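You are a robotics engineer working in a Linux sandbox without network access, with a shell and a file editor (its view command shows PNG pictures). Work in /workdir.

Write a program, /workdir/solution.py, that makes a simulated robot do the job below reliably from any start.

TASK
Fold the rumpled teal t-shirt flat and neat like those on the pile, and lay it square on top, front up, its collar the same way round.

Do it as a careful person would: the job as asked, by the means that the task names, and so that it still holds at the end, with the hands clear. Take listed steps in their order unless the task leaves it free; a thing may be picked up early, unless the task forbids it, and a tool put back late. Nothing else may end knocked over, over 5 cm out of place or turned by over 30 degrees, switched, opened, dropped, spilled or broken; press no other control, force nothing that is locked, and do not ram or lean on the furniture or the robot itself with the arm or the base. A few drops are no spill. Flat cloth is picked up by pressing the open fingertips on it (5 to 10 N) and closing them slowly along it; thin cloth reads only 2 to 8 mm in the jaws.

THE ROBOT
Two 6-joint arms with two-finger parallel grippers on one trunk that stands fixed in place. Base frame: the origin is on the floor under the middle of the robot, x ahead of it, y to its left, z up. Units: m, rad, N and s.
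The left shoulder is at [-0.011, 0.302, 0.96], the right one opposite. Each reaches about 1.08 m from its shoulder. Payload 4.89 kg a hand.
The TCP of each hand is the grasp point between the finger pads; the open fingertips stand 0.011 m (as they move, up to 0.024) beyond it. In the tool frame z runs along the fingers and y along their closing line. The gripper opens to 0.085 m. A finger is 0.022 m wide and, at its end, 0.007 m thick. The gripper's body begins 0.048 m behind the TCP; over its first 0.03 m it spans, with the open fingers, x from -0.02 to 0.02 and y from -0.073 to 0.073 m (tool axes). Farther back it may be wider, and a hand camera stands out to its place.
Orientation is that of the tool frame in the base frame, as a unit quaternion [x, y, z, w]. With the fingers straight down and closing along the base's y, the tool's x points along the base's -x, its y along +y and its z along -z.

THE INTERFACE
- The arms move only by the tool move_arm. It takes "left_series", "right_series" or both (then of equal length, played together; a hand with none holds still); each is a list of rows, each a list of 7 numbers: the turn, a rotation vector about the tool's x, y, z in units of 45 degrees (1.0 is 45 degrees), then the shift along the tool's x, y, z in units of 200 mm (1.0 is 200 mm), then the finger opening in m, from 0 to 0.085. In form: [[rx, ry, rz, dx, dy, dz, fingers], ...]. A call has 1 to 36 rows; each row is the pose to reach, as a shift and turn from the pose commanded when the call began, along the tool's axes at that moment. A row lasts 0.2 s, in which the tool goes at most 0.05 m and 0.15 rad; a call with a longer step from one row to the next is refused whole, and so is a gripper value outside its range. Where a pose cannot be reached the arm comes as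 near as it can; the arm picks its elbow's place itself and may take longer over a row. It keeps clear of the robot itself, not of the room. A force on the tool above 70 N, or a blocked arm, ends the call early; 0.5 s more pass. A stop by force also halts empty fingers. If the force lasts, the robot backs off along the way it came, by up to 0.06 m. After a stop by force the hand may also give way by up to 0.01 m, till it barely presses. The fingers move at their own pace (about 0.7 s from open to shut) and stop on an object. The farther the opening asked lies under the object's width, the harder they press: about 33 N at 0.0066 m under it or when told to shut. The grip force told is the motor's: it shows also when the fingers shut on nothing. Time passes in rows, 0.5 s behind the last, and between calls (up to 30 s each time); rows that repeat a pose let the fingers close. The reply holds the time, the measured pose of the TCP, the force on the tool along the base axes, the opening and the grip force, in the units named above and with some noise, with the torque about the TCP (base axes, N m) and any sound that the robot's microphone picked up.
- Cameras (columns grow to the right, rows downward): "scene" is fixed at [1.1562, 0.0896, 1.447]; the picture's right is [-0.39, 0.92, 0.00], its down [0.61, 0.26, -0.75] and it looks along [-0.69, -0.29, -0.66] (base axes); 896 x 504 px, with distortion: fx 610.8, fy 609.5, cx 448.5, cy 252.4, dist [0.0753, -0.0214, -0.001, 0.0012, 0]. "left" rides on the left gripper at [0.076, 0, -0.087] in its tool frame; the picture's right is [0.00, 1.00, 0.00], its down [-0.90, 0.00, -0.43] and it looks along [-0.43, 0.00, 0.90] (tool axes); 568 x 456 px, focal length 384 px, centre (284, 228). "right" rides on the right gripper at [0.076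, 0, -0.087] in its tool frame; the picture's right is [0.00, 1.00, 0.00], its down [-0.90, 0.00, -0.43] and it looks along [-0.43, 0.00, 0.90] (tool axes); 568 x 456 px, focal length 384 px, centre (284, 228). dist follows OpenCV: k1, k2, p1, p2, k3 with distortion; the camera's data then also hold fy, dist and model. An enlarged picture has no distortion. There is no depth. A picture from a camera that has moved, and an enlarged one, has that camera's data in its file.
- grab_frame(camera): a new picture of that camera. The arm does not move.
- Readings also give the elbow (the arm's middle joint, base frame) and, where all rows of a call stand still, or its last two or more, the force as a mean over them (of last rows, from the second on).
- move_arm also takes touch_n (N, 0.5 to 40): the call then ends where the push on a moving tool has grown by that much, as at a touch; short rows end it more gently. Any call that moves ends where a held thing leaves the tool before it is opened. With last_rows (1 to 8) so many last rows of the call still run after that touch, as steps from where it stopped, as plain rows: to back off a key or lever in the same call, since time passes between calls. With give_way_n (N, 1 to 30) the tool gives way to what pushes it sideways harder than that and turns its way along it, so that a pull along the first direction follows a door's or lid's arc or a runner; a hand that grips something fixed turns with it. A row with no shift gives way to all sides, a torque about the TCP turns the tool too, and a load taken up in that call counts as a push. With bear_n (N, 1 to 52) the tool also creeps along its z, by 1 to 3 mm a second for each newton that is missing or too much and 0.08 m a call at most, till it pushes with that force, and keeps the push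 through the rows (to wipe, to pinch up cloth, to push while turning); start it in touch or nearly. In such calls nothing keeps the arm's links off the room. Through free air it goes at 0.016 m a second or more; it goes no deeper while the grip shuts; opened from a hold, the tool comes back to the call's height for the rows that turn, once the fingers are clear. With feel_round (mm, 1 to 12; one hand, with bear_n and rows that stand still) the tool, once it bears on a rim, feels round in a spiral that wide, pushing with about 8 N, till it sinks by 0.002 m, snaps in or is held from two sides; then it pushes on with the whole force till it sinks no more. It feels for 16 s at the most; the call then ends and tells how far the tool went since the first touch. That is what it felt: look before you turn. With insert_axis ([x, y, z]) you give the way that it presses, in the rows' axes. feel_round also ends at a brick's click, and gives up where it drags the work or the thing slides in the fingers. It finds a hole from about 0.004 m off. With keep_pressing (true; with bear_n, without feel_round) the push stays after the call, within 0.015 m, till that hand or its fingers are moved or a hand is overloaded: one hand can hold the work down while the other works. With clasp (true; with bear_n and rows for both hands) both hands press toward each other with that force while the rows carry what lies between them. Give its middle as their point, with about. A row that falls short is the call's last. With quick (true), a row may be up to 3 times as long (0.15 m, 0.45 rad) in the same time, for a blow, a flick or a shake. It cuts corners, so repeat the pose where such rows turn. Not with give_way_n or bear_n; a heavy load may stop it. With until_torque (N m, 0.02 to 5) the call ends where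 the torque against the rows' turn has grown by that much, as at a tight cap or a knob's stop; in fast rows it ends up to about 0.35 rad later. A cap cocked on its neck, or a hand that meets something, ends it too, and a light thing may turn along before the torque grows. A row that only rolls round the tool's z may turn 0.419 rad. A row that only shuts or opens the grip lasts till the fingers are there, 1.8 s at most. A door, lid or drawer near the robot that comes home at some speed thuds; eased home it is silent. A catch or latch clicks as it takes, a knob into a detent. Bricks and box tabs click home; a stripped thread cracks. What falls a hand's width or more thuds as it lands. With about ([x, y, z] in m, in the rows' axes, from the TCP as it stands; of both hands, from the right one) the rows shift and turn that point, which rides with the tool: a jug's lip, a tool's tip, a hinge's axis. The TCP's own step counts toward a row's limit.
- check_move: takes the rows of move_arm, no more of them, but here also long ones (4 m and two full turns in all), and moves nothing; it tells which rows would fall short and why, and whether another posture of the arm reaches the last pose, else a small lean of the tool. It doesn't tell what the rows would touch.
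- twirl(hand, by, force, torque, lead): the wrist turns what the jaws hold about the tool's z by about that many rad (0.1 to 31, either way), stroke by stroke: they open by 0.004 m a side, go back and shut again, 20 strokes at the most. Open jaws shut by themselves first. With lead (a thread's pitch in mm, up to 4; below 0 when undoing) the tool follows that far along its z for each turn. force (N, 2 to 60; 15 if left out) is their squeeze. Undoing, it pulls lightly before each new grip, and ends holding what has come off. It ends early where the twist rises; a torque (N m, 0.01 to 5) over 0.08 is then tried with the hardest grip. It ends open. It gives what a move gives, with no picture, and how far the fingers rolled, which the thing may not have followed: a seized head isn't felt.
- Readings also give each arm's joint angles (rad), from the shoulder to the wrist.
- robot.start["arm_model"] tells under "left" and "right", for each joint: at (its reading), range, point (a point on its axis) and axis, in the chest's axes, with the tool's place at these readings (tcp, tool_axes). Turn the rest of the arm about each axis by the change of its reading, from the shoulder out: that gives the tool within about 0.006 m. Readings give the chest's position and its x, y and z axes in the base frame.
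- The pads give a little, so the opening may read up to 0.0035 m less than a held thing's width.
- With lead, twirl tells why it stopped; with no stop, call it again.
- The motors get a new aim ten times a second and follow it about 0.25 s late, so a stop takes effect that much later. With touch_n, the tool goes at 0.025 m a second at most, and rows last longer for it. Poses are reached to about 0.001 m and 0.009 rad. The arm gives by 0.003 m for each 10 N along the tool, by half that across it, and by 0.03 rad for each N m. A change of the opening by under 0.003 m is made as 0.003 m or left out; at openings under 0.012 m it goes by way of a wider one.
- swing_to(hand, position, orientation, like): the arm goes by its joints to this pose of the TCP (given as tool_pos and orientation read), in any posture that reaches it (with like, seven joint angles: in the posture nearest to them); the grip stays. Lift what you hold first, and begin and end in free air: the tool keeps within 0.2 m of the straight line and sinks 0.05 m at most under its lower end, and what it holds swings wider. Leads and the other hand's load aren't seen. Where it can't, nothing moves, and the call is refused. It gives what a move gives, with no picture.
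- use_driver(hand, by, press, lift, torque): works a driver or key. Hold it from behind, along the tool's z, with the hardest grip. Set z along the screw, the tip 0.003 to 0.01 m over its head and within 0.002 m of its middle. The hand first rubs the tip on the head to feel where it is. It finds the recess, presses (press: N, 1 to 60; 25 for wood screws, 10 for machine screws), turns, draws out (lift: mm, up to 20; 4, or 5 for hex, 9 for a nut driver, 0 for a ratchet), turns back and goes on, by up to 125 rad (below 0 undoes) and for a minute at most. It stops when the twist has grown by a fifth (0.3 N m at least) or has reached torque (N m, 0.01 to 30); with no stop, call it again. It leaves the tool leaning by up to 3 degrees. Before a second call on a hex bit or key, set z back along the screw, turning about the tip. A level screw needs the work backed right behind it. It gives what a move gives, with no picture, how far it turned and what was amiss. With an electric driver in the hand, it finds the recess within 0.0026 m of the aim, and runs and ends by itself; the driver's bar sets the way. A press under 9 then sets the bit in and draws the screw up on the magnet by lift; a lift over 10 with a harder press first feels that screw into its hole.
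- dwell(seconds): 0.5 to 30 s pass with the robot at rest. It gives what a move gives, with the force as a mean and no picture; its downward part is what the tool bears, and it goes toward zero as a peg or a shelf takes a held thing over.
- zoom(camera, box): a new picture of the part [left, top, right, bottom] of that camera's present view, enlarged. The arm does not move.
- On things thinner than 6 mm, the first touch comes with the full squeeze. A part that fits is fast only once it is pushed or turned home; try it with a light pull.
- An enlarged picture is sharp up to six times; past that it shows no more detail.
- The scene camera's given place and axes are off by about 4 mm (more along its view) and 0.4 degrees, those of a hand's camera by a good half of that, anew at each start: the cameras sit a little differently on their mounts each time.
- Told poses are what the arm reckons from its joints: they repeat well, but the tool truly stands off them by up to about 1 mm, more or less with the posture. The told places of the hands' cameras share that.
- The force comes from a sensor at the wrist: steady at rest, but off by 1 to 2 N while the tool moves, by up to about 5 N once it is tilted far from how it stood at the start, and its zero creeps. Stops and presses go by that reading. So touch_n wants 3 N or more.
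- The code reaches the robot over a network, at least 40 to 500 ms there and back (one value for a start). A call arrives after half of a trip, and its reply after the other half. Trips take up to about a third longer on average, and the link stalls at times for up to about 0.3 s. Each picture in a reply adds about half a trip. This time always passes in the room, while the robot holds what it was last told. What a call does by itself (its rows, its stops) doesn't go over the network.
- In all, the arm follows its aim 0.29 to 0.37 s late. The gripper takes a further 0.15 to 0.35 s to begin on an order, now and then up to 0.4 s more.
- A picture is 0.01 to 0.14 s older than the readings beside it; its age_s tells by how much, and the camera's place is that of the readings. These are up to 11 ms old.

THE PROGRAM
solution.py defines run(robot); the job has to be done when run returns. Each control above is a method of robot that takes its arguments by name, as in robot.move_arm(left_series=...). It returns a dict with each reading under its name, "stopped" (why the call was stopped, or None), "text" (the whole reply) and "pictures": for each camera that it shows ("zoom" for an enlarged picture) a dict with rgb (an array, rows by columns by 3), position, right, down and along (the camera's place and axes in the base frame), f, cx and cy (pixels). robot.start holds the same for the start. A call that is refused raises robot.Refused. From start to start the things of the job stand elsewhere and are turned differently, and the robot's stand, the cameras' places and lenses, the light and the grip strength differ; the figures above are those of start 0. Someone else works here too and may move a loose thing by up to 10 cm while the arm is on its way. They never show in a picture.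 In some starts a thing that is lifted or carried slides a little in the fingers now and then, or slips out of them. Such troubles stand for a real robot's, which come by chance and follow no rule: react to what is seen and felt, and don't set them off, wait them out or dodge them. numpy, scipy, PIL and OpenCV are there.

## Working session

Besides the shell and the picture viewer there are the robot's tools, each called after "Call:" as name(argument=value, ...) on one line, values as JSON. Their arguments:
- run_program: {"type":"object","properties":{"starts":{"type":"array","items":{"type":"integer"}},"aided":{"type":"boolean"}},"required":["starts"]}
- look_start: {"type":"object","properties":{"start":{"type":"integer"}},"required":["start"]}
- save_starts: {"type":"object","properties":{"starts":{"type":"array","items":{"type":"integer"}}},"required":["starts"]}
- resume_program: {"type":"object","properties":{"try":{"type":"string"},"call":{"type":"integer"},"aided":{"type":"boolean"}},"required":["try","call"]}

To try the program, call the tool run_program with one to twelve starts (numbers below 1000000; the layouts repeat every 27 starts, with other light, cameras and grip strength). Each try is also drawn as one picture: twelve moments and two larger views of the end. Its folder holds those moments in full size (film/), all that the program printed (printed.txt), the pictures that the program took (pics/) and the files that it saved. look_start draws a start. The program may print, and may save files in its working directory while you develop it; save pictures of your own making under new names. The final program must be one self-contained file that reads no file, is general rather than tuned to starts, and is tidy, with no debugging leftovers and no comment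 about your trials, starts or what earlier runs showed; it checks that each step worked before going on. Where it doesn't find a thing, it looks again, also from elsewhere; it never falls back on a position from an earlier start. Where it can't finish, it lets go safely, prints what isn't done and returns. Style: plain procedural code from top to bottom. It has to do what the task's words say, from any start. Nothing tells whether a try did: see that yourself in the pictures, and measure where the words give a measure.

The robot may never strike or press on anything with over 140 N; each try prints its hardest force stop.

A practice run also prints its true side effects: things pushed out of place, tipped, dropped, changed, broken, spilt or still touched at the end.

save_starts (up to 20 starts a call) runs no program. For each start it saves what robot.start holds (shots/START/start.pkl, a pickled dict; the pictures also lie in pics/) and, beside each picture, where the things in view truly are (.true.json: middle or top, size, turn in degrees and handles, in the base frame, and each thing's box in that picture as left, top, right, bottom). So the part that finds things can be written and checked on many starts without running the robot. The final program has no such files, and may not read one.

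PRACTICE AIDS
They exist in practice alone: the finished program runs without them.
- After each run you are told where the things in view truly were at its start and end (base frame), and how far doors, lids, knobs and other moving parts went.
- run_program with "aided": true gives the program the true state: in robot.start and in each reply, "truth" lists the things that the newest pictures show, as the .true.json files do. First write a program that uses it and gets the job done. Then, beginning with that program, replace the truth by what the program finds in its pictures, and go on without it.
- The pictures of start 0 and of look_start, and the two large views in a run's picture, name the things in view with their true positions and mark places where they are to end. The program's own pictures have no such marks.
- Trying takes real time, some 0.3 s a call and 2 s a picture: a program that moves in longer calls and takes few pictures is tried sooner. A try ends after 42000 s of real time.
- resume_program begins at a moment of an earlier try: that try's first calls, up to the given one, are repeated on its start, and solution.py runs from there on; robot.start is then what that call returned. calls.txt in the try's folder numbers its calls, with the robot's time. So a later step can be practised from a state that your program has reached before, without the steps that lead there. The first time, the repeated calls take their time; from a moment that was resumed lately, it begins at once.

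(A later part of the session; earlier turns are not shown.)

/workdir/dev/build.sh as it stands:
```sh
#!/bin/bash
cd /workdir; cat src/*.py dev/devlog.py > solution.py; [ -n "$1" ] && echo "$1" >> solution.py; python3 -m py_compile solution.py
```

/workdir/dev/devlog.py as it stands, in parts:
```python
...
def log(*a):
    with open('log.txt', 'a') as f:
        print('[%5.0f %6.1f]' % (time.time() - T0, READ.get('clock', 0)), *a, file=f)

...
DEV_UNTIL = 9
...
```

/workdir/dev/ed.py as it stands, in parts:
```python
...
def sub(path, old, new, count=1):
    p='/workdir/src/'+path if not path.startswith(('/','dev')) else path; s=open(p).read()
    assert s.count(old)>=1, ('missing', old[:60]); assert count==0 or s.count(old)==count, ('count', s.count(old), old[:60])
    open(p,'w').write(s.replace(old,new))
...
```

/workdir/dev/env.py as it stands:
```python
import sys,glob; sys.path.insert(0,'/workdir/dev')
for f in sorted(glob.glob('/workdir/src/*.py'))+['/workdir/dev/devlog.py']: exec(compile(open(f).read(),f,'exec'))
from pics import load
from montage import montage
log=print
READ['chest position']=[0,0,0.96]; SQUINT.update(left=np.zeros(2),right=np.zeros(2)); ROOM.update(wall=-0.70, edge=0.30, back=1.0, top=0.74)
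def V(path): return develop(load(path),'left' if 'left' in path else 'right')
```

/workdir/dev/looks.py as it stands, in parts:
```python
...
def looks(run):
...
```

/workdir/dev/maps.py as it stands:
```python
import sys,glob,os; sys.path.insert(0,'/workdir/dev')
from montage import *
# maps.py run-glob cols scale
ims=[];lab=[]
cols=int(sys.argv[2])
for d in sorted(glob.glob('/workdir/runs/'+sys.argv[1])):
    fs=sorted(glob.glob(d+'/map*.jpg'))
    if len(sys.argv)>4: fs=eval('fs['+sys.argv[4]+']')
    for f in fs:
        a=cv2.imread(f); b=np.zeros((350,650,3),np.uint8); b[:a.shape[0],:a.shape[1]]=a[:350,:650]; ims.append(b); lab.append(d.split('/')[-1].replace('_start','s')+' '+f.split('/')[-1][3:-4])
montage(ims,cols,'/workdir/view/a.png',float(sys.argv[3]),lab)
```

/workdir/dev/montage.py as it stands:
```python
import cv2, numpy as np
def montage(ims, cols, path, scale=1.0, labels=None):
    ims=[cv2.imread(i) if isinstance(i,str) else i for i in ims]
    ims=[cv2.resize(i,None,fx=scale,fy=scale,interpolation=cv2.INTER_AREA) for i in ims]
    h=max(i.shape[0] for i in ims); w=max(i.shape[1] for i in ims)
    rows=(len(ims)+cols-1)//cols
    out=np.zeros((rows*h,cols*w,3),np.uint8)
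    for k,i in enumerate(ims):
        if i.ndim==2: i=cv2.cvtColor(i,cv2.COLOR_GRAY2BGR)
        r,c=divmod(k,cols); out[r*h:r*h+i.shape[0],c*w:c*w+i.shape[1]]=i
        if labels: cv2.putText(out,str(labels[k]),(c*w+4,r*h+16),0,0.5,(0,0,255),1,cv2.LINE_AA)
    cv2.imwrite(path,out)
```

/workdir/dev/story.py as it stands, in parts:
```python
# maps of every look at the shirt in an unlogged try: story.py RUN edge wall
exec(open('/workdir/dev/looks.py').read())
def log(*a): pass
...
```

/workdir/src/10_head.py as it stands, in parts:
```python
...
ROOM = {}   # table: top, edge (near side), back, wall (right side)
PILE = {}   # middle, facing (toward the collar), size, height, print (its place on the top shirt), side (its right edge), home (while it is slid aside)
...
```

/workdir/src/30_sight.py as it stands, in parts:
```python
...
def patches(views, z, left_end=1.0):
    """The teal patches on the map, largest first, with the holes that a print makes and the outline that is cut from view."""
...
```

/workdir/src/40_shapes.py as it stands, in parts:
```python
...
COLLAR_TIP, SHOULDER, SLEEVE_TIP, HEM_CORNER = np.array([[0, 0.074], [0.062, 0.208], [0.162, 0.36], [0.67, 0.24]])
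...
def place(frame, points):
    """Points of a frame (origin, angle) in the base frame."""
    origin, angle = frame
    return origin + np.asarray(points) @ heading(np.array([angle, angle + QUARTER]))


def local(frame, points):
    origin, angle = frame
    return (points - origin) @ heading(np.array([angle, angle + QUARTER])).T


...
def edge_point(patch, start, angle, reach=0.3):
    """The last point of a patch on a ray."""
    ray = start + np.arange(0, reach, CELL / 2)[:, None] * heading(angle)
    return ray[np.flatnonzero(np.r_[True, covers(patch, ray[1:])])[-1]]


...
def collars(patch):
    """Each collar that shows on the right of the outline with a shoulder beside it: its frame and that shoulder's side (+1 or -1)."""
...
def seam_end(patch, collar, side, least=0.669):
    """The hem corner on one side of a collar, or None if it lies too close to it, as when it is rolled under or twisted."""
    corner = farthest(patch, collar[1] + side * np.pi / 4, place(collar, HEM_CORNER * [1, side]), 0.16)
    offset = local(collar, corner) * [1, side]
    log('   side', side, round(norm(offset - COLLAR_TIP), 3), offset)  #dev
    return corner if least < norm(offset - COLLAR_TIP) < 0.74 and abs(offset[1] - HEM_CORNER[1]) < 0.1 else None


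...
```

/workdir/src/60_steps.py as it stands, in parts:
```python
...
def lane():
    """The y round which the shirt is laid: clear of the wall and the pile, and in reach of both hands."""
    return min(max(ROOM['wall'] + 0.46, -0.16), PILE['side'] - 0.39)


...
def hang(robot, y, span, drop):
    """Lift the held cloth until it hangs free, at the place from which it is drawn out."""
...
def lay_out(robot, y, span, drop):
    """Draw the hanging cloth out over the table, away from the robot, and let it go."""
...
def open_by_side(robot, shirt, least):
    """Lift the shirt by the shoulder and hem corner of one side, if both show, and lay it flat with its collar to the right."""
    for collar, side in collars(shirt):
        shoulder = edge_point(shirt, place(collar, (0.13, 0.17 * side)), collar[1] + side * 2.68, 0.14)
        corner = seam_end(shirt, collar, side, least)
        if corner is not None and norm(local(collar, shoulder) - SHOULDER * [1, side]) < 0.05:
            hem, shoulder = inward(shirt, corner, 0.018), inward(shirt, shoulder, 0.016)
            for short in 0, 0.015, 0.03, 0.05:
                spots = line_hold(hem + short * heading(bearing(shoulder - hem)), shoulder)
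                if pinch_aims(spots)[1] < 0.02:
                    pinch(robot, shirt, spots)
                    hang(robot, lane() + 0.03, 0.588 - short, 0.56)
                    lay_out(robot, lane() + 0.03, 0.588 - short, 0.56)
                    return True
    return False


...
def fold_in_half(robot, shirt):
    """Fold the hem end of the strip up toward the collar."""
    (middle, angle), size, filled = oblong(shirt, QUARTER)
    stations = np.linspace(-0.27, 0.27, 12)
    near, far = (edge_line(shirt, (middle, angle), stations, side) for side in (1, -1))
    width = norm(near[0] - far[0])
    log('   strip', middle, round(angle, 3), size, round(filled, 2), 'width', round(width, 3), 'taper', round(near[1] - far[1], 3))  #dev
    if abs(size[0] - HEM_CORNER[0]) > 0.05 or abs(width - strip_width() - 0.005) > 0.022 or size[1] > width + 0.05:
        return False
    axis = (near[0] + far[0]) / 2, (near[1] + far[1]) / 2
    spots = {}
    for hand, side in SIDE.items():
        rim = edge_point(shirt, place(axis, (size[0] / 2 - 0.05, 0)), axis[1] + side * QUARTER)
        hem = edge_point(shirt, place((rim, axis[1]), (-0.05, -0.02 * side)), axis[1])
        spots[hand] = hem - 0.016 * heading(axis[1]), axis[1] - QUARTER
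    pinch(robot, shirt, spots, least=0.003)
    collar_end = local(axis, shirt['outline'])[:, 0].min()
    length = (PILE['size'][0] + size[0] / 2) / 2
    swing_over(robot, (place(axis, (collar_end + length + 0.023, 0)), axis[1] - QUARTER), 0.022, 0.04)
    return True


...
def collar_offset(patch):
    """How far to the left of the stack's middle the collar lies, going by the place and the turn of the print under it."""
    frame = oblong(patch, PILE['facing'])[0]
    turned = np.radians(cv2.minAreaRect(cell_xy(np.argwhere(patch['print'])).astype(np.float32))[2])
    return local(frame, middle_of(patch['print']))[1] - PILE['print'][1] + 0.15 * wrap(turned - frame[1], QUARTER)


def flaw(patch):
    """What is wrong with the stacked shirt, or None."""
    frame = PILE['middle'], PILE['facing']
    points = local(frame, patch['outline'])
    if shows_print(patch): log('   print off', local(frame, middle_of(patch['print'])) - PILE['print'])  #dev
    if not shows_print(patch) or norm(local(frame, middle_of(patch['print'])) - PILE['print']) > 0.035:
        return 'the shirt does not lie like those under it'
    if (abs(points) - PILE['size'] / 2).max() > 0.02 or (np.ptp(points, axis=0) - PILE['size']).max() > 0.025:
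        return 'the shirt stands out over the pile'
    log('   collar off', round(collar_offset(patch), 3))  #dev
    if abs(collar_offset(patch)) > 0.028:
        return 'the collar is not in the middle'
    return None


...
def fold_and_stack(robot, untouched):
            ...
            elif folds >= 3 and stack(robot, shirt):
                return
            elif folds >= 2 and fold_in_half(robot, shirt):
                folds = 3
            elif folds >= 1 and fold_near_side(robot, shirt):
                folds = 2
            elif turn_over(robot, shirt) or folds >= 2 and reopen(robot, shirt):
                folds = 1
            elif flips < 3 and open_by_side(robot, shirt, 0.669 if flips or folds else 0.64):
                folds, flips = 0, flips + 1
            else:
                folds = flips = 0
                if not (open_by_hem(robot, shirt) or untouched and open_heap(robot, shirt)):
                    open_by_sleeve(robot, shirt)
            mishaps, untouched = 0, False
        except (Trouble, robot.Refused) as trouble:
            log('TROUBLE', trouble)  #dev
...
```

View /workdir/view/a.png

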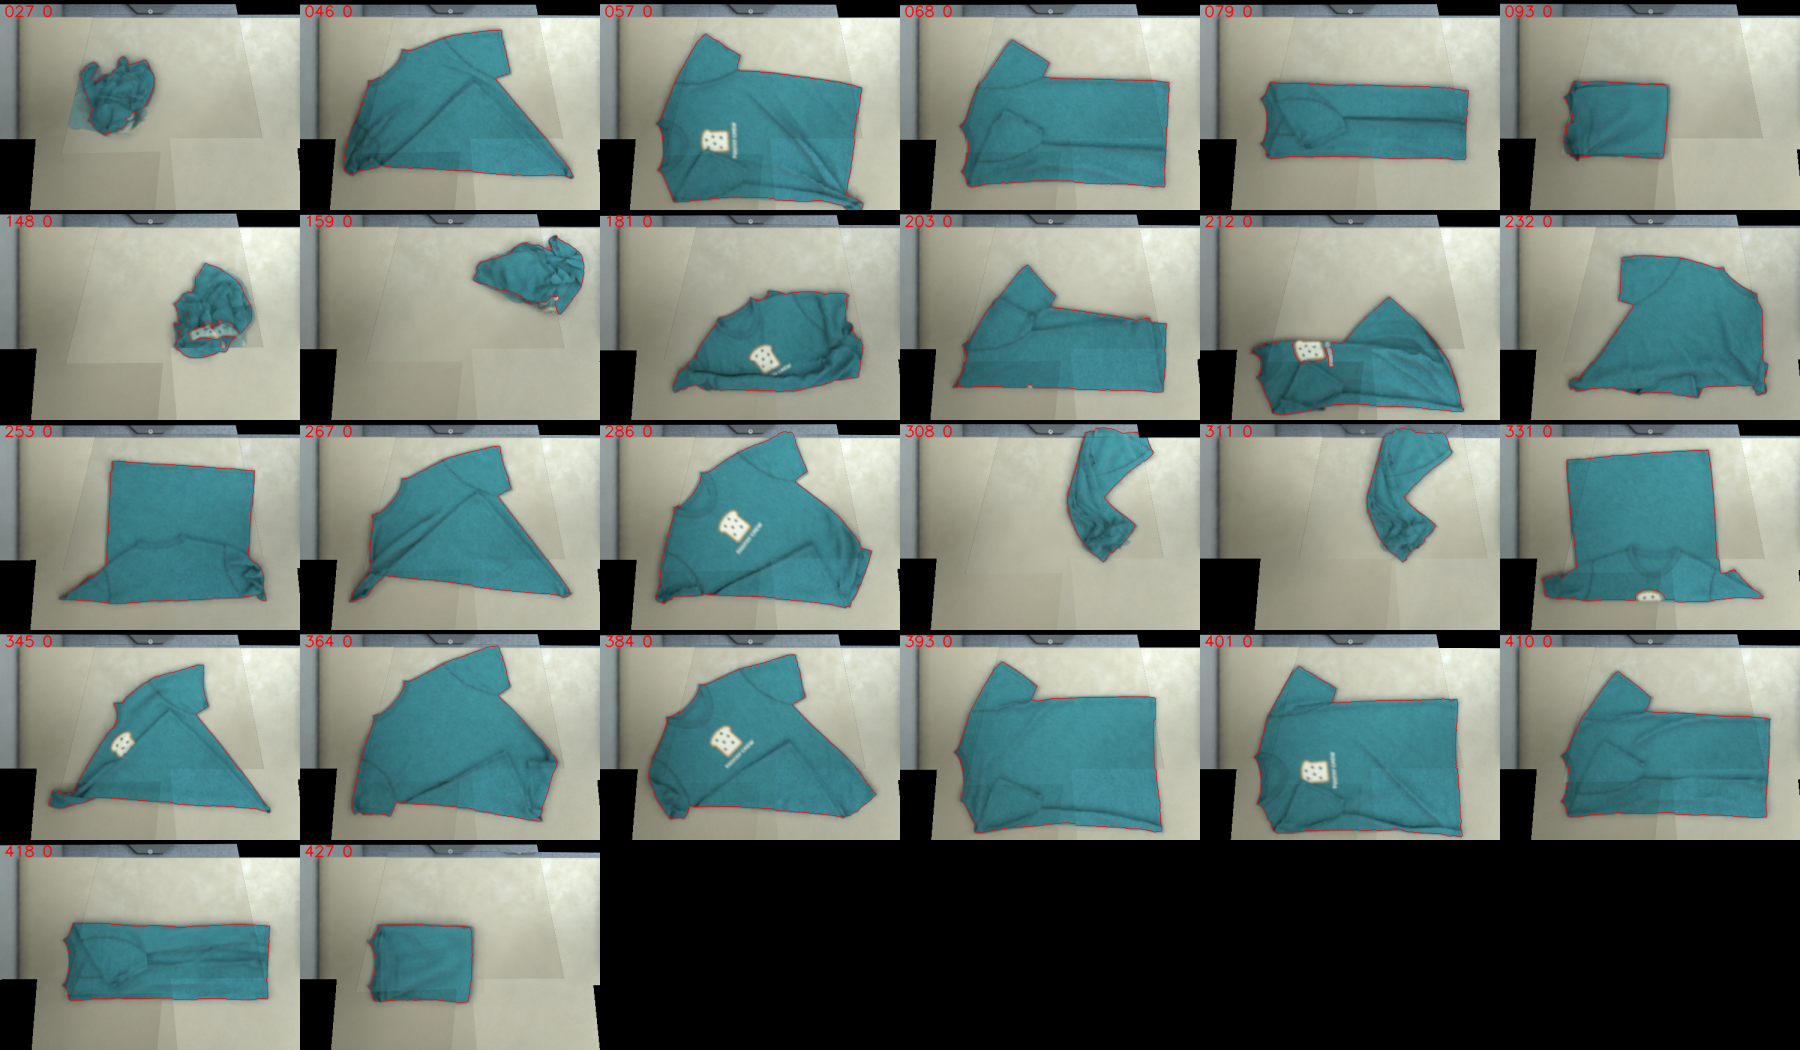

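```bash
cd /workdir && cat > /tmp/t.py <<'E'
exec(open('/workdir/dev/looks.py').read())
ROOM.update(edge=0.4,wall=-0.65,back=1.1)
fs=sorted(glob.glob('/workdir/runs/053_start193/pics/*.png'))
for n in '046','203','267','286','345','364','384':
    k=[i for i,f in enumerate(fs) if os.path.basename(f).startswith(n)][0]
    p=[p for p in patches([V(fs[k]),V(fs[k+1])],0.744,0.33) if p['area']>0.02][0]
    print(n)
    for collar,side in collars(p):
        shoulder = edge_point(p, place(collar, (0.13, 0.17 * side)), collar[1] + side * 2.68, 0.14)
        print('    ',seam_end(p,collar,side,0.64), norm(local(collar, shoulder) - SHOULDER * [1, side]))
E
python3 /tmp/t.py
```

```text
046
   collar 1 [ 0.557 -0.385] 0.73 0.0014
   collar -1 [ 0.558 -0.386] 0.78 0.002
   side 1 0.708 [0.692 0.222]
     [0.928 0.24 ] 0.003923189038410277
   side -1 0.487 [0.484 0.02 ]
     None 0.003823873610595538
203
   collar 1 [ 0.857 -0.479] 1.37 0.0025
   collar -1 [ 0.717 -0.426] 1.06 0.004
   side 1 0.684 [0.654 0.275]
     [0.722 0.218] 0.0038238736105955257
267
   collar 1 [ 0.595 -0.38 ] 0.89 0.0012
   collar -1 [ 0.586 -0.374] 0.93 0.0034
   side 1 0.679 [0.676 0.137]
     None 0.004674677159817001
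286
   collar 1 [ 0.574 -0.38 ] 0.93 0.0015
   collar -1 [ 0.574 -0.38 ] 0.91 0.0012
   side 1 0.628 [0.614 0.205]
     None 0.0038238736105955093
   side -1 0.551 [0.551 0.043]
     None 0.004674677159817029
345
   collar 1 [ 0.55  -0.262] 0.68 0.0044
   collar -1 [ 0.458 -0.089] 0.3 0.0039
364
   collar 1 [ 0.567 -0.374] 0.87 0.0018
   collar -1 [ 0.569 -0.377] 0.85 0.0017
   side 1 0.578 [0.564 0.198]
     None 0.004674677159817029
   side -1 0.544 [0.543 0.039]
     None 0.004674677159817001
384
   collar 1 [ 0.574 -0.391] 0.8 0.001
   collar -1 [ 0.578 -0.394] 0.79 0.0012
   side 1 0.691 [0.675 0.219]
     [0.884 0.248] 0.0038238736105955917
   side -1 0.484 [0.482 0.036]
     None 0.003923189038410321
```

```bash
cd /workdir && for d in runs/042_* runs/045_* runs/052_*; do echo $(basename $d) $(grep -h '\] truth' $d/log.txt | tail -1 | awk '{print $(NF-1),$NF}') $(grep -h stacked $d/log.txt | tail -1 | sed 's/.*stacked//' | cut -c1-22) $(grep -h corners $d/log.txt | tail -1 | sed 's/.*corners//'); done; grep -c '=== stage' runs/042_start142/log.txt runs/045_start155/log.txt runs/045_start152/log.txt
```

```text
042_start135 0.27 0.823 [0.349 0.288] 0.88697
042_start136 0.26 0.82 [0.351 0.293] 0.87589
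042_start137 0.27 0.818 [0.363 0.286] 0.87302
042_start138 0.27 0.821 [0.362 0.297] 0.86877
042_start139 0.27 0.82 [0.362 0.29 ] 0.88319
042_start140 0.27 0.817 [0.355 0.288] 0.87535
042_start141 0.27 0.822 [0.362 0.296] 0.87050
042_start142 0.28 0.819 [0.36 0.294] 0.88342
042_start143 0.26 0.819 [0.35 0.294] 0.88922
042_start144 0.28 0.823 [0.366 0.286] 0.89648
042_start145 0.28 0.819 [0.36 0.286] 0.89046
042_start146 0.25 0.822 [0.359 0.294] 0.87617
045_start147 0.28 0.815 [0.37 0.284] 0.88554
045_start148 0.28 0.818 [0.363 0.292] 0.88323
045_start149 0.27 0.821 [0.365 0.295] 0.86562
045_start150 0.26 0.82 [0.36 0.284] 0.89834
045_start151 0.27 0.821 [0.366 0.286] 0.89692
045_start152 0.27 0.82 [0.357 0.287] 0.87985
045_start153 0.27 0.822 [0.346 0.294] 0.88580
045_start154 0.27 0.817 [0.369 0.289] 0.88071
045_start155 0.26 0.817 [0.353 0.276] 0.90535
045_start156 0.28 0.825 [0.361 0.297] 0.89100
045_start157 0.25 0.82 [0.348 0.289] 0.87620
045_start159 0.27 0.816 [0.369 0.289] 0.87648
052_start158 0.26 0.818 [0.352 0.292] 0.89829 [[0.615, 0.382, 0.792], [0.936, 0.351, 0.786], [0.941, 0.608, 0.782], [0.632, 0.603, 0.788]]
052_start160 0.29 0.819 [0.372 0.3 ] 0.87403 [[0.349, 0.567, 0.799], [0.346, 0.315, 0.803], [0.664, 0.283, 0.768], [0.659, 0.58, 0.802]]
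052_start161 0.27 0.819 [0.362 0.29 ] 0.88159 [[0.323, 0.562, 0.794], [0.33, 0.318, 0.794], [0.655, 0.307, 0.786], [0.633, 0.581, 0.794]]
052_start162 0.27 0.821 [0.364 0.294] 0.86340 [[0.636, 0.027, 0.799], [0.958, 0.009, 0.779], [0.962, 0.287, 0.8], [0.649, 0.268, 0.788]]
052_start163 0.27 0.826 [0.341 0.307] 0.85904 [[0.638, 0.258, 0.789], [0.651, 0.026, 0.794], [0.954, 0.028, 0.789], [0.952, 0.316, 0.78]]
052_start164 0.27 0.82 [0.359 0.293] 0.89703 [[0.485, 0.615, 0.801], [0.49, 0.367, 0.791], [0.82, 0.358, 0.796], [0.793, 0.625, 0.814]]
052_start167 0.25 0.822 [0.35 0.279] 0.89812 [[0.632, 0.604, 0.806], [0.643, 0.368, 0.802], [0.943, 0.364, 0.793], [0.943, 0.625, 0.808]]
052_start168 0.25 0.822 [0.354 0.287] 0.87933 [[0.588, 0.549, 0.805], [0.585, 0.313, 0.793], [0.887, 0.293, 0.788], [0.913, 0.57, 0.796]]
052_start169 0.27 0.813 [0.369 0.287] 0.86998 [[0.234, 0.6, 0.797], [0.246, 0.371, 0.789], [0.576, 0.36, 0.78], [0.56, 0.633, 0.789]]
052_start170 0.26 0.817 [0.36 0.288] 0.88125 [[0.638, 0.602, 0.802], [0.633, 0.373, 0.794], [0.952, 0.348, 0.788], [0.967, 0.585, 0.81]]
052_start172 0.29 0.822 [0.367 0.299] 0.86956 [[0.531, 0.553, 0.799], [0.556, 0.315, 0.8], [0.885, 0.296, 0.794], [0.854, 0.59, 0.795]]
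052_start183 0.28 0.817 [0.361 0.289] 0.87672 [[0.643, 0.608, 0.794], [0.638, 0.369, 0.791], [0.973, 0.369, 0.793], [0.949, 0.631, 0.802]]
runs/042_start142/log.txt:16
runs/045_start155/log.txt:15
runs/045_start152/log.txt:8
```

```bash
cd /workdir && cat > dev/length.py <<'E'
import re,sys,glob,numpy as np
num=lambda s:[float(x) for x in re.findall(r'-?\d+\.?\d*(?:e-?\d+)?',s)]
rows=[]
for pat in sys.argv[1:]:
  for d in sorted(glob.glob(f'runs/{pat}_start*')):
    L=[l.split(']',1)[1].strip() for l in open(d+'/log.txt')]
    try:
        i=[k for k,l in enumerate(L) if l.startswith('stacked')][0]
        last=lambda key,e=i:[l for l in L[:e] if l.startswith(key)][-1]
        room=num(last('room')); st=num(last('strip')); pk=num(last('packet')); pile=num(last('pile [')); p0=num([l for l in L if l.startswith('pile [')][0]); top=num(last('top shirt'))
        s0=num(L[i]); t1=num([l for l in L[i:] if l.startswith('truth')][0]); mid=pile[0]+top[0]
        rows.append((room[3],d[5:].ljust(14)+'edge %.2f shift %.2f pileL %.3f strip %.3f packet %.3f | near %.3f tips %.3f own %.3f gain %.3f hem-neck %.3f'%(room[3],num(last('shift'))[0],p0[3],st[3],pk[3],s0[3],t1[12]+0.02-mid,t1[12]+0.02-mid-s0[3],t1[12]+0.02-mid-s0[3]-pk[3],(t1[0]+t1[3])/2-t1[12])))
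    except Exception as e: print(d,e)
for r in sorted(rows): print(r[1])
E
python3 dev/length.py 042 045
```

```text
045_start147  edge 0.19 shift 0.36 pileL 0.354 strip 0.682 packet 0.353 | near -0.183 tips 0.189 own 0.372 gain 0.019 hem-neck -0.030
045_start159  edge 0.19 shift 0.36 pileL 0.356 strip 0.683 packet 0.347 | near -0.187 tips 0.184 own 0.371 gain 0.024 hem-neck -0.040
042_start142  edge 0.20 shift 0.36 pileL 0.352 strip 0.676 packet 0.342 | near -0.193 tips 0.194 own 0.387 gain 0.045 hem-neck -0.055
045_start154  edge 0.24 shift 0.28 pileL 0.355 strip 0.686 packet 0.348 | near -0.183 tips 0.189 own 0.372 gain 0.024 hem-neck -0.038
042_start144  edge 0.29 shift 0.00 pileL 0.352 strip 0.688 packet 0.348 | near -0.184 tips 0.188 own 0.372 gain 0.024 hem-neck -0.041
042_start138  edge 0.30 shift 0.00 pileL 0.352 strip 0.682 packet 0.349 | near -0.181 tips 0.184 own 0.365 gain 0.016 hem-neck -0.032
045_start150  edge 0.30 shift 0.00 pileL 0.352 strip 0.682 packet 0.335 | near -0.188 tips 0.165 own 0.353 gain 0.018 hem-neck -0.019
045_start151  edge 0.35 shift 0.00 pileL 0.355 strip 0.680 packet 0.343 | near -0.190 tips 0.178 own 0.368 gain 0.025 hem-neck -0.030
045_start155  edge 0.35 shift 0.04 pileL 0.350 strip 0.686 packet 0.342 | near -0.182 tips 0.177 own 0.359 gain 0.017 hem-neck -0.010
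045_start148  edge 0.35 shift 0.04 pileL 0.352 strip 0.683 packet 0.349 | near -0.187 tips 0.179 own 0.366 gain 0.017 hem-neck -0.034
042_start139  edge 0.40 shift 0.08 pileL 0.351 strip 0.680 packet 0.349 | near -0.185 tips 0.180 own 0.365 gain 0.016 hem-neck -0.022
045_start149  edge 0.40 shift 0.04 pileL 0.355 strip 0.682 packet 0.340 | near -0.185 tips 0.180 own 0.365 gain 0.025 hem-neck -0.029
045_start152  edge 0.40 shift 0.08 pileL 0.350 strip 0.676 packet 0.338 | near -0.179 tips 0.181 own 0.360 gain 0.022 hem-neck -0.020
042_start146  edge 0.40 shift 0.04 pileL 0.356 strip 0.684 packet 0.342 | near -0.186 tips 0.170 own 0.356 gain 0.014 hem-neck -0.014
042_start137  edge 0.45 shift 0.12 pileL 0.352 strip 0.688 packet 0.346 | near -0.182 tips 0.188 own 0.370 gain 0.024 hem-neck -0.019
042_start145  edge 0.50 shift 0.12 pileL 0.349 strip 0.676 packet 0.342 | near -0.175 tips 0.195 own 0.370 gain 0.028 hem-neck -0.038
042_start141  edge 0.55 shift 0.20 pileL 0.356 strip 0.684 packet 0.345 | near -0.181 tips 0.184 own 0.365 gain 0.020 hem-neck -0.027
045_start156  edge 0.59 shift 0.36 pileL 0.349 strip 0.682 packet 0.344 | near -0.175 tips 0.196 own 0.371 gain 0.027 hem-neck -0.042
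042_start136  edge 0.59 shift 0.36 pileL 0.349 strip 0.682 packet 0.336 | near -0.183 tips 0.176 own 0.359 gain 0.023 hem-neck -0.016
042_start140  edge 0.59 shift 0.32 pileL 0.350 strip 0.687 packet 0.347 | near -0.175 tips 0.190 own 0.365 gain 0.018 hem-neck -0.026
042_start143  edge 0.59 shift 0.36 pileL 0.353 strip 0.684 packet 0.339 | near -0.183 tips 0.170 own 0.353 gain 0.014 hem-neck -0.007
045_start153  edge 0.59 shift 0.32 pileL 0.349 strip 0.688 packet 0.342 | near -0.179 tips 0.175 own 0.354 gain 0.012 hem-neck 0.004
045_start157  edge 0.59 shift 0.32 pileL 0.348 strip 0.684 packet 0.339 | near -0.180 tips 0.167 own 0.347 gain 0.008 hem-neck 0.002
042_start135  edge 0.60 shift 0.32 pileL 0.348 strip 0.688 packet 0.334 | near -0.173 tips 0.185 own 0.358 gain 0.024 hem-neck -0.016
```

```bash
cd /workdir && python3 - <<'E'
import sys,glob; sys.path.insert(0,'dev')
from montage import *
fs=sorted(glob.glob('runs/053_start193/pics/*left.png')); import os
names=[os.path.basename(f)[:3] for f in fs]; print(names)
sel=[]
for n in '286','364','384':
    k=names.index(n); sel+=[fs[k-1],fs[k]]
sel=sel[::2]+sel[1::2]
montage([cv2.imread(f) for f in sel],3,'view/a.png',1,[os.path.basename(f) for f in sel])
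E
```

```text
['000', '002', '006', '009', '013', '024', '027', '046', '057', '068', '079', '093', '097', '102', '117', '122', '127', '131', '136', '138', '148', '159', '168', '181', '190', '203', '212', '221', '232', '241', '253', '267', '275', '286', '295', '308', '311', '319', '331', '345', '354', '364', '373', '384', '393', '401', '410', '418', '427', '430', '434', '447', '453', '457']
```

View /workdir/view/a.png

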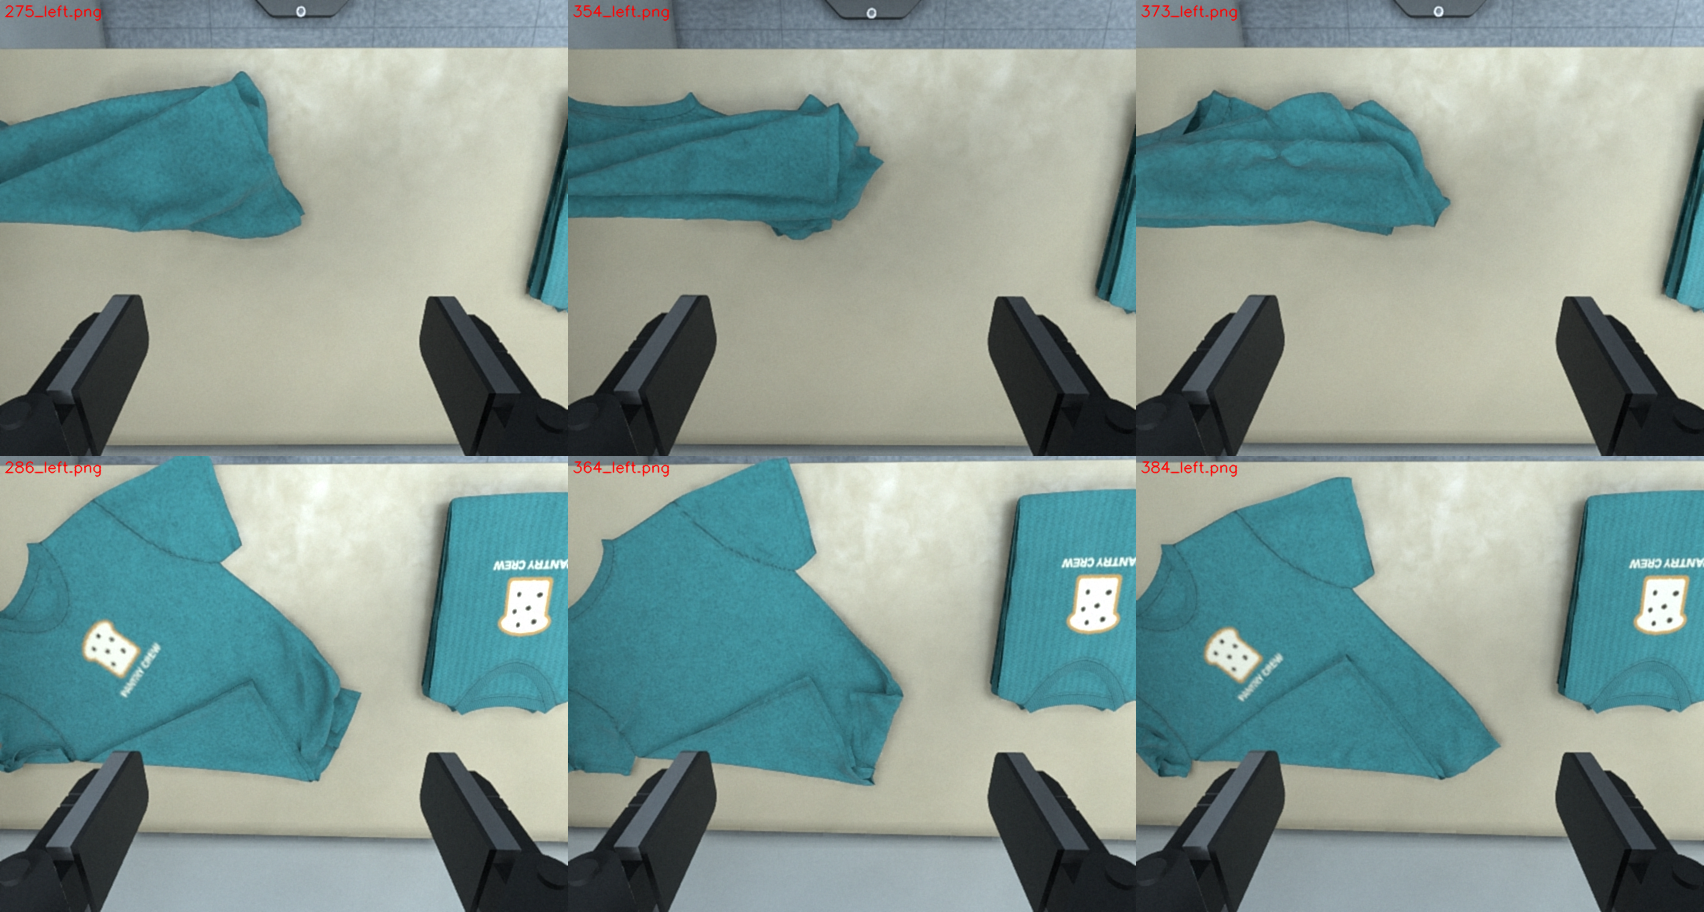

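```bash
cd /workdir && python3 - <<'E'
exec(open('dev/ed.py').read())
S='60_steps.py'
sub('40_shapes.py',"abs(offset[1] - HEM_CORNER[1]) < 0.1 else None","abs(offset[1] - HEM_CORNER[1]) < 0.13 else None")
sub(S,"""                    hang(robot, lane() + 0.03, 0.588 - short, 0.56)
                    lay_out(robot, lane() + 0.03, 0.588 - short, 0.56)
""","""                    span = min(norm(hem - shoulder) + 0.025, 0.588) - short
                    hang(robot, lane() + 0.03, span, 0.56)
                    lay_out(robot, lane() + 0.03, span, 0.56)
""")
sub(S,"0.669 if flips or folds else 0.64","0.669 if flips or folds else 0.56")
sub(S,"""    length = (PILE['size'][0] + size[0] / 2) / 2
""","""    length = (PILE['size'][0] + size[0] / 2) / 2 + 0.02 * max(middle[0] - 0.5, 0)
""")
sub(S,"""    if (abs(points) - PILE['size'] / 2).max() > 0.02 or (np.ptp(points, axis=0) - PILE['size']).max() > 0.025:""",
"""    if (abs(points) - PILE['size'] / 2 > [0.022, 0.015]).any() or (np.ptp(points, axis=0) - PILE['size'] > [0.025, 0.02]).any():""")
sub(S,"abs(collar_offset(patch)) > 0.028","abs(collar_offset(patch)) > 0.025")
E
cat > /tmp/redo.py <<'E'
DEV_ROUNDS = 14
_flaw, _take_off = flaw, take_off
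def flaw(patch):
    log('FIRST', _flaw(patch)); return 'forced'
def take_off(robot):
    globals().update(DEV_UNTIL=2); _take_off(robot)
E
rm -rf /tmp/variants; dev/build.sh "$(cat /tmp/redo.py)"; python3 dev/fake.py 038_start19 | tail -2
```

```text
Not done: the shirt is not folded on the pile: the shirt would not lie flat and folded.
done 10
```

Call:
run_program(starts=[201,202,203,204,205,206,207,208,210,211,213,214], aided=true)

```text
start 201: the program ran to its end; ended at 433 s after 201 calls; force stops 0; side effects: shirt is still touched; picture: runs/054_start201/film.png
truly, at the start (base frame, m): rumpled teal t-shirt middle [0.454, -0.183, 0.783], its own corners (two of the hem, then the upper outer ends) [[0.322, -0.197, 0.745], [0.476, -0.168, 0.747], [0.378, -0.309, 0.742], [0.364, -0.133, 0.741]], the middle of its top edge [0.595, -0.199, 0.746], 14% lying open
truly, at the end (base frame, m): rumpled teal t-shirt middle [0.623, -0.128, 0.747], its own corners (two of the hem, then the upper outer ends) [[0.591, 0.226, 0.754], [0.633, 0.224, 0.751], [0.518, -0.321, 0.748], [0.696, -0.284, 0.755]], the middle of its top edge [0.621, -0.428, 0.742], 46% lying open; folded teal t-shirt middle [0.435, 0.471, 0.749], turned -92.0 degrees; folded teal t-shirt middle [0.42, 0.485, 0.769], turned -89.0 degrees
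Folding it again: forced

start 202: the program ran to its end; ended at 698 s after 320 calls; force stops 0; side effects: none; picture: runs/054_start202/film.png
truly, at the start (base frame, m): rumpled teal t-shirt middle [0.543, -0.272, 0.783], its own corners (two of the hem, then the upper outer ends) [[0.411, -0.283, 0.745], [0.566, -0.257, 0.747], [0.465, -0.396, 0.742], [0.454, -0.221, 0.741]], the middle of its top edge [0.684, -0.29, 0.746], 14% lying open
truly, at the end (base frame, m): rumpled teal t-shirt middle [0.701, -0.14, 0.747], its own corners (two of the hem, then the upper outer ends) [[0.544, -0.049, 0.754], [0.863, 0.226, 0.749], [0.403, -0.011, 0.751], [0.884, -0.483, 0.763]], the middle of its top edge [0.577, -0.347, 0.742], 58% lying open; folded teal t-shirt middle [0.57, 0.486, 0.769], turned -89.0 degrees; folded teal t-shirt middle [0.586, 0.485, 0.749], turned -91.0 degrees
Folding it again: forced
Not done: the shirt is not folded on the pile: the shirt would not lie flat and folded.

start 203: the program ran to its end; ended at 415 s after 195 calls; force stops 0; side effects: shirt is still touched; picture: runs/054_start203/film.png
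truly, at the start (base frame, m): rumpled teal t-shirt middle [0.652, -0.314, 0.783], its own corners (two of the hem, then the upper outer ends) [[0.52, -0.323, 0.745], [0.675, -0.299, 0.747], [0.572, -0.437, 0.742], [0.564, -0.261, 0.741]], the middle of its top edge [0.793, -0.334, 0.746], 14% lying open
truly, at the end (base frame, m): rumpled teal t-shirt middle [0.733, -0.162, 0.747], its own corners (two of the hem, then the upper outer ends) [[0.727, 0.194, 0.767], [0.729, 0.15, 0.758], [0.629, -0.36, 0.749], [0.814, -0.346, 0.758]], the middle of its top edge [0.727, -0.462, 0.742], 46% lying open; folded teal t-shirt middle [0.638, 0.433, 0.749], turned -91.0 degrees; folded teal t-shirt middle [0.622, 0.434, 0.769], turned -89.0 degrees
Folding it again: forced

start 204: the program ran to its end; ended at 405 s after 182 calls; force stops 0; side effects: shirt is still touched; picture: runs/054_start204/film.png
truly, at the start (base frame, m): rumpled teal t-shirt middle [0.525, -0.324, 0.783], its own corners (two of the hem, then the upper outer ends) [[0.393, -0.321, 0.745], [0.549, -0.311, 0.747], [0.435, -0.439, 0.742], [0.442, -0.264, 0.741]], the middle of its top edge [0.664, -0.355, 0.746], 14% lying open
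truly, at the end (base frame, m): rumpled teal t-shirt middle [0.718, -0.166, 0.748], its own corners (two of the hem, then the upper outer ends) [[0.695, 0.193, 0.763], [0.718, 0.182, 0.748], [0.614, -0.362, 0.75], [0.799, -0.33, 0.762]], the middle of its top edge [0.72, -0.466, 0.743], 47% lying open; folded teal t-shirt middle [0.513, 0.436, 0.769], turned -89.0 degrees; folded teal t-shirt middle [0.531, 0.441, 0.749], turned -91.0 degrees
Folding it again: forced

start 205: the program ran to its end; ended at 437 s after 185 calls; force stops 0; side effects: shirt is still touched; picture: runs/054_start205/film.png
truly, at the start (base frame, m): rumpled teal t-shirt middle [0.564, -0.337, 0.783], its own corners (two of the hem, then the upper outer ends) [[0.433, -0.351, 0.745], [0.586, -0.322, 0.747], [0.488, -0.463, 0.742], [0.474, -0.288, 0.741]], the middle of its top edge [0.705, -0.352, 0.746], 14% lying open
truly, at the end (base frame, m): rumpled teal t-shirt middle [0.734, -0.162, 0.747], its own corners (two of the hem, then the upper outer ends) [[0.738, 0.188, 0.754], [0.747, 0.189, 0.757], [0.632, -0.361, 0.75], [0.809, -0.347, 0.762]], the middle of its top edge [0.732, -0.462, 0.742], 46% lying open; folded teal t-shirt middle [0.563, 0.436, 0.769], turned -89.0 degrees; folded teal t-shirt middle [0.581, 0.441, 0.749], turned -91.0 degrees
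Folding it again: forced

start 206: the program ran to its end; ended at 451 s after 206 calls; force stops 0; side effects: shirt is still touched; picture: runs/054_start206/film.png
truly, at the start (base frame, m): rumpled teal t-shirt middle [0.626, -0.193, 0.783], its own corners (two of the hem, then the upper outer ends) [[0.496, -0.216, 0.745], [0.647, -0.176, 0.747], [0.559, -0.323, 0.742], [0.533, -0.149, 0.741]], the middle of its top edge [0.768, -0.198, 0.746], 14% lying open
truly, at the end (base frame, m): rumpled teal t-shirt middle [0.738, -0.138, 0.747], its own corners (two of the hem, then the upper outer ends) [[0.737, 0.223, 0.76], [0.768, 0.215, 0.749], [0.627, -0.325, 0.751], [0.818, -0.319, 0.756]], the middle of its top edge [0.728, -0.44, 0.742], 47% lying open; folded teal t-shirt middle [0.638, 0.484, 0.749], turned -91.0 degrees; folded teal t-shirt middle [0.622, 0.485, 0.769], turned -89.0 degrees
Folding it again: forced

start 207: the program ran to its end; ended at 439 s after 206 calls; force stops 0; side effects: shirt is still touched; picture: runs/054_start207/film.png
truly, at the start (base frame, m): rumpled teal t-shirt middle [0.803, -0.2, 0.783], its own corners (two of the hem, then the upper outer ends) [[0.677, -0.159, 0.745], [0.829, -0.196, 0.747], [0.682, -0.284, 0.742], [0.741, -0.118, 0.741]], the middle of its top edge [0.925, -0.272, 0.746], 14% lying open
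truly, at the end (base frame, m): rumpled teal t-shirt middle [0.756, -0.142, 0.748], its own corners (two of the hem, then the upper outer ends) [[0.764, 0.213, 0.761], [0.764, 0.208, 0.755], [0.657, -0.337, 0.753], [0.814, -0.324, 0.753]], the middle of its top edge [0.748, -0.441, 0.742], 47% lying open; folded teal t-shirt middle [0.837, 0.48, 0.749], turned -91.0 degrees; folded teal t-shirt middle [0.821, 0.484, 0.769], turned -89.0 degrees
Folding it again: forced

start 208: the program ran to its end; ended at 444 s after 205 calls; force stops 0; side effects: shirt is still touched; picture: runs/054_start208/film.png
truly, at the start (base frame, m): rumpled teal t-shirt middle [0.475, -0.305, 0.783], its own corners (two of the hem, then the upper outer ends) [[0.346, -0.278, 0.745], [0.501, -0.297, 0.747], [0.365, -0.402, 0.742], [0.405, -0.23, 0.741]], the middle of its top edge [0.606, -0.362, 0.746], 14% lying open
truly, at the end (base frame, m): rumpled teal t-shirt middle [0.671, -0.17, 0.748], its own corners (two of the hem, then the upper outer ends) [[0.664, 0.183, 0.751], [0.677, 0.181, 0.757], [0.576, -0.359, 0.76], [0.744, -0.334, 0.762]], the middle of its top edge [0.665, -0.471, 0.742], 46% lying open; folded teal t-shirt middle [0.484, 0.425, 0.749], turned -91.0 degrees; folded teal t-shirt middle [0.467, 0.434, 0.769], turned -89.0 degrees
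Folding it again: forced

start 210: the program ran to its end; ended at 413 s after 195 calls; force stops 0; side effects: shirt is still touched; picture: runs/054_start210/film.png
truly, at the start (base frame, m): rumpled teal t-shirt middle [0.798, -0.27, 0.783], its own corners (two of the hem, then the upper outer ends) [[0.67, -0.238, 0.745], [0.824, -0.263, 0.747], [0.683, -0.362, 0.742], [0.73, -0.192, 0.741]], the middle of its top edge [0.925, -0.333, 0.746], 14% lying open
truly, at the end (base frame, m): rumpled teal t-shirt middle [0.764, -0.141, 0.747], its own corners (two of the hem, then the upper outer ends) [[0.756, 0.219, 0.762], [0.773, 0.214, 0.75], [0.668, -0.329, 0.754], [0.804, -0.337, 0.762]], the middle of its top edge [0.756, -0.442, 0.742], 47% lying open; folded teal t-shirt middle [0.815, 0.485, 0.769], turned -89.0 degrees; folded teal t-shirt middle [0.834, 0.482, 0.749], turned -91.0 degrees
Folding it again: forced

start 211: the program ran to its end; ended at 496 s after 210 calls; force stops 0; side effects: shirt is still touched; picture: runs/054_start211/film.png
truly, at the start (base frame, m): rumpled teal t-shirt middle [0.805, -0.181, 0.783], its own corners (two of the hem, then the upper outer ends) [[0.684, -0.129, 0.745], [0.832, -0.179, 0.747], [0.677, -0.254, 0.742], [0.751, -0.094, 0.741]], the middle of its top edge [0.921, -0.264, 0.746], 14% lying open
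truly, at the end (base frame, m): rumpled teal t-shirt middle [0.758, -0.141, 0.747], its own corners (two of the hem, then the upper outer ends) [[0.743, 0.215, 0.75], [0.761, 0.208, 0.759], [0.655, -0.331, 0.754], [0.817, -0.32, 0.755]], the middle of its top edge [0.758, -0.44, 0.742], 48% lying open; folded teal t-shirt middle [0.82, 0.485, 0.769], turned -89.0 degrees; folded teal t-shirt middle [0.838, 0.483, 0.749], turned -91.0 degrees
Folding it again: forced

start 213: the program ran to its end; ended at 404 s after 185 calls; force stops 0; side effects: shirt is still touched; picture: runs/054_start213/film.png
truly, at the start (base frame, m): rumpled teal t-shirt middle [0.378, -0.287, 0.783], its own corners (two of the hem, then the upper outer ends) [[0.251, -0.322, 0.745], [0.398, -0.268, 0.747], [0.325, -0.423, 0.742], [0.281, -0.253, 0.741]], the middle of its top edge [0.52, -0.278, 0.746], 14% lying open
truly, at the end (base frame, m): rumpled teal t-shirt middle [0.61, -0.139, 0.747], its own corners (two of the hem, then the upper outer ends) [[0.579, 0.222, 0.758], [0.602, 0.207, 0.746], [0.506, -0.341, 0.745], [0.682, -0.293, 0.753]], the middle of its top edge [0.614, -0.439, 0.742], 46% lying open; folded teal t-shirt middle [0.433, 0.477, 0.749], turned -92.0 degrees; folded teal t-shirt middle [0.416, 0.485, 0.769], turned -89.0 degrees
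Folding it again: forced

start 214: the program ran to its end; ended at 443 s after 185 calls; force stops 0; side effects: shirt is still touched; picture: runs/054_start214/film.png
truly, at the start (base frame, m): rumpled teal t-shirt middle [0.542, -0.314, 0.783], its own corners (two of the hem, then the upper outer ends) [[0.42, -0.364, 0.745], [0.559, -0.293, 0.747], [0.504, -0.456, 0.742], [0.442, -0.292, 0.741]], the middle of its top edge [0.682, -0.289, 0.746], 14% lying open
truly, at the end (base frame, m): rumpled teal t-shirt middle [0.701, -0.162, 0.747], its own corners (two of the hem, then the upper outer ends) [[0.688, 0.183, 0.76], [0.693, 0.191, 0.746], [0.594, -0.35, 0.751], [0.79, -0.346, 0.761]], the middle of its top edge [0.705, -0.464, 0.742], 46% lying open; folded teal t-shirt middle [0.536, 0.433, 0.749], turned -92.0 degrees; folded teal t-shirt middle [0.519, 0.434, 0.769], turned -89.0 degrees
Folding it again: forced
```

```bash
cd /workdir; for d in runs/054_*; do echo $(basename $d) stages $(grep -h '=== stage' $d/log.txt | awk '{printf "%s",$(NF-1)}') $(grep -h 'FIRST\|collar off\|TROUBLE' $d/log.txt | cut -c15-70 | tr '\n' ';') $(grep -h 'stacked' $d/log.txt | sed 's/.*stacked \(\[[^]]*\]\).*/\1/'); done; python3 dev/centre.py 054; python3 dev/length.py 054; python3 dev/maps.py '054_start202' 7 0.4
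```

```text
054_start201 stages 00012300000012 collar off 0.005; FIRST None; [0.377 0.307] [0.375 0.293] [0.375 0.291]
054_start202 stages 00012300000000000000 collar off -0.021; FIRST None; [0.376 0.31 ] [0.376 0.294] [0.376 0.288]
054_start203 stages 00012300000012 collar off -0.011; FIRST None; [0.372 0.299] [0.372 0.291] [0.372 0.284]
054_start204 stages 00012300000012 collar off -0.006; FIRST None; [0.366 0.296] [0.366 0.288]
054_start205 stages 0001230000012 collar off -0.01; FIRST None; [0.368 0.304] [0.368 0.29 ] [0.368 0.291] [0.368 0.289]
054_start206 stages 0001230000012 FIRST the shirt stands out over the pile; [0.361 0.312] [0.362 0.308] [0.361 0.306] [0.362 0.304]
054_start207 stages 000123000000012 collar off -0.029; FIRST the collar is not in the middle; [0.362 0.314] [0.362 0.302] [0.362 0.298] [0.364 0.296]
054_start208 stages 000123000000012 collar off -0.008; FIRST None; [0.358 0.286]
054_start210 stages 0001230000012 collar off -0.035; FIRST the collar is not in the middle; [0.36 0.308] [0.36 0.296] [0.363 0.295] [0.362 0.29 ]
054_start211 stages 000123000000012 collar off -0.021; FIRST None; [0.361 0.311] [0.361 0.291] [0.358 0.29 ] [0.36 0.289]
054_start213 stages 0001230000012 collar off -0.034; FIRST the collar is not in the middle; [0.36 0.293] [0.362 0.287]
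054_start214 stages 0001230000012 collar off -0.003; FIRST None; [0.363 0.29 ] [0.362 0.286]
054_start201   edge 0.20 half 0.125 width 0.236 taper -0.047 | packet neck-mid -0.006 ang -0.023 W 0.255 | grips [0.0076, 0.0061] | neck y 0.001  edges -154 150  neck-edge centre 0.003
054_start202   edge 0.35 half 0.123 width 0.245 taper -0.039 | packet neck-mid 0.000 ang 0.007 W 0.264 | grips [0.0066, 0.0051] | neck y -0.024  edges -160 149  neck-edge centre -0.018
054_start203   edge 0.40 half 0.119 width 0.233 taper -0.047 | packet neck-mid -0.005 ang -0.016 W 0.254 | grips [0.0084, 0.0064] | neck y -0.004  edges -150 147  neck-edge centre -0.002
054_start204   edge 0.30 half 0.118 width 0.230 taper -0.033 | packet neck-mid -0.012 ang 0.000 W 0.258 | grips [0.0063, 0.0059] | neck y -0.011  edges -146 148  neck-edge centre -0.012
054_start205   edge 0.34 half 0.124 width 0.233 taper -0.049 | packet neck-mid -0.007 ang -0.035 W 0.250 | grips [0.0072, 0.0053] | neck y -0.005  edges -147 156  neck-edge centre -0.009
054_start206   edge 0.39 half 0.115 width 0.236 taper -0.036 | packet neck-mid -0.005 ang -0.010 W 0.253 | grips [0.0065, 0.0061] | neck y -0.008  edges -146 164  neck-edge centre -0.017
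054_start207   edge 0.59 half 0.124 width 0.237 taper -0.035 | packet neck-mid -0.005 ang 0.000 W 0.252 | grips [0.0065, 0.0082] | neck y -0.035  edges -166 146  neck-edge centre -0.025
054_start208   edge 0.25 half 0.105 width 0.235 taper -0.025 | packet neck-mid 0.004 ang -0.035 W 0.256 | grips [0.0077, 0.0072] | neck y -0.006  edges -144 140  neck-edge centre -0.004
054_start210   edge 0.60 half 0.121 width 0.234 taper -0.041 | packet neck-mid 0.003 ang 0.000 W 0.252 | grips [0.0044, 0.006] | neck y -0.044  edges -162 145  neck-edge centre -0.036
054_start211   edge 0.60 half 0.120 width 0.228 taper -0.049 | packet neck-mid -0.004 ang -0.023 W 0.249 | grips [0.0068, 0.0065] | neck y -0.031  edges -159 153  neck-edge centre -0.028
054_start213   edge 0.20 half 0.118 width 0.235 taper -0.032 | packet neck-mid -0.001 ang -0.007 W 0.247 | grips [0.0064, 0.0056] | neck y -0.023  edges -148 145  neck-edge centre -0.021
054_start214   edge 0.29 half 0.110 width 0.230 taper -0.044 | packet neck-mid 0.003 ang -0.015 W 0.250 | grips [0.0073, 0.0067] | neck y 0.010  edges -138 150  neck-edge centre 0.004
054_start213  edge 0.20 shift 0.36 pileL 0.351 strip 0.682 packet 0.350 | near -0.185 tips 0.183 own 0.368 gain 0.018 hem-neck -0.045
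054_start201  edge 0.20 shift 0.36 pileL 0.354 strip 0.683 packet 0.354 | near -0.188 tips 0.190 own 0.378 gain 0.024 hem-neck -0.051
054_start208  edge 0.25 shift 0.28 pileL 0.352 strip 0.682 packet 0.345 | near -0.182 tips 0.180 own 0.362 gain 0.017 hem-neck -0.027
054_start214  edge 0.29 shift 0.04 pileL 0.352 strip 0.686 packet 0.343 | near -0.188 tips 0.178 own 0.366 gain 0.023 hem-neck -0.034
054_start204  edge 0.30 shift 0.00 pileL 0.354 strip 0.688 packet 0.350 | near -0.187 tips 0.182 own 0.369 gain 0.019 hem-neck -0.031
054_start205  edge 0.34 shift 0.00 pileL 0.351 strip 0.680 packet 0.352 | near -0.184 tips 0.189 own 0.373 gain 0.021 hem-neck -0.043
054_start202  edge 0.35 shift 0.04 pileL 0.355 strip 0.676 packet 0.354 | near -0.190 tips 0.184 own 0.374 gain 0.020 hem-neck -0.043
054_start206  edge 0.39 shift 0.08 pileL 0.355 strip 0.682 packet 0.336 | near -0.186 tips 0.176 own 0.362 gain 0.026 hem-neck -0.011
054_start203  edge 0.40 shift 0.04 pileL 0.355 strip 0.684 packet 0.338 | near -0.194 tips 0.178 own 0.372 gain 0.034 hem-neck -0.031
054_start207  edge 0.59 shift 0.32 pileL 0.353 strip 0.684 packet 0.338 | near -0.187 tips 0.179 own 0.366 gain 0.028 hem-neck -0.018
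054_start210  edge 0.60 shift 0.32 pileL 0.348 strip 0.680 packet 0.340 | near -0.176 tips 0.191 own 0.367 gain 0.027 hem-neck -0.025
054_start211  edge 0.60 shift 0.32 pileL 0.350 strip 0.682 packet 0.341 | near -0.183 tips 0.179 own 0.362 gain 0.021 hem-neck -0.016
```

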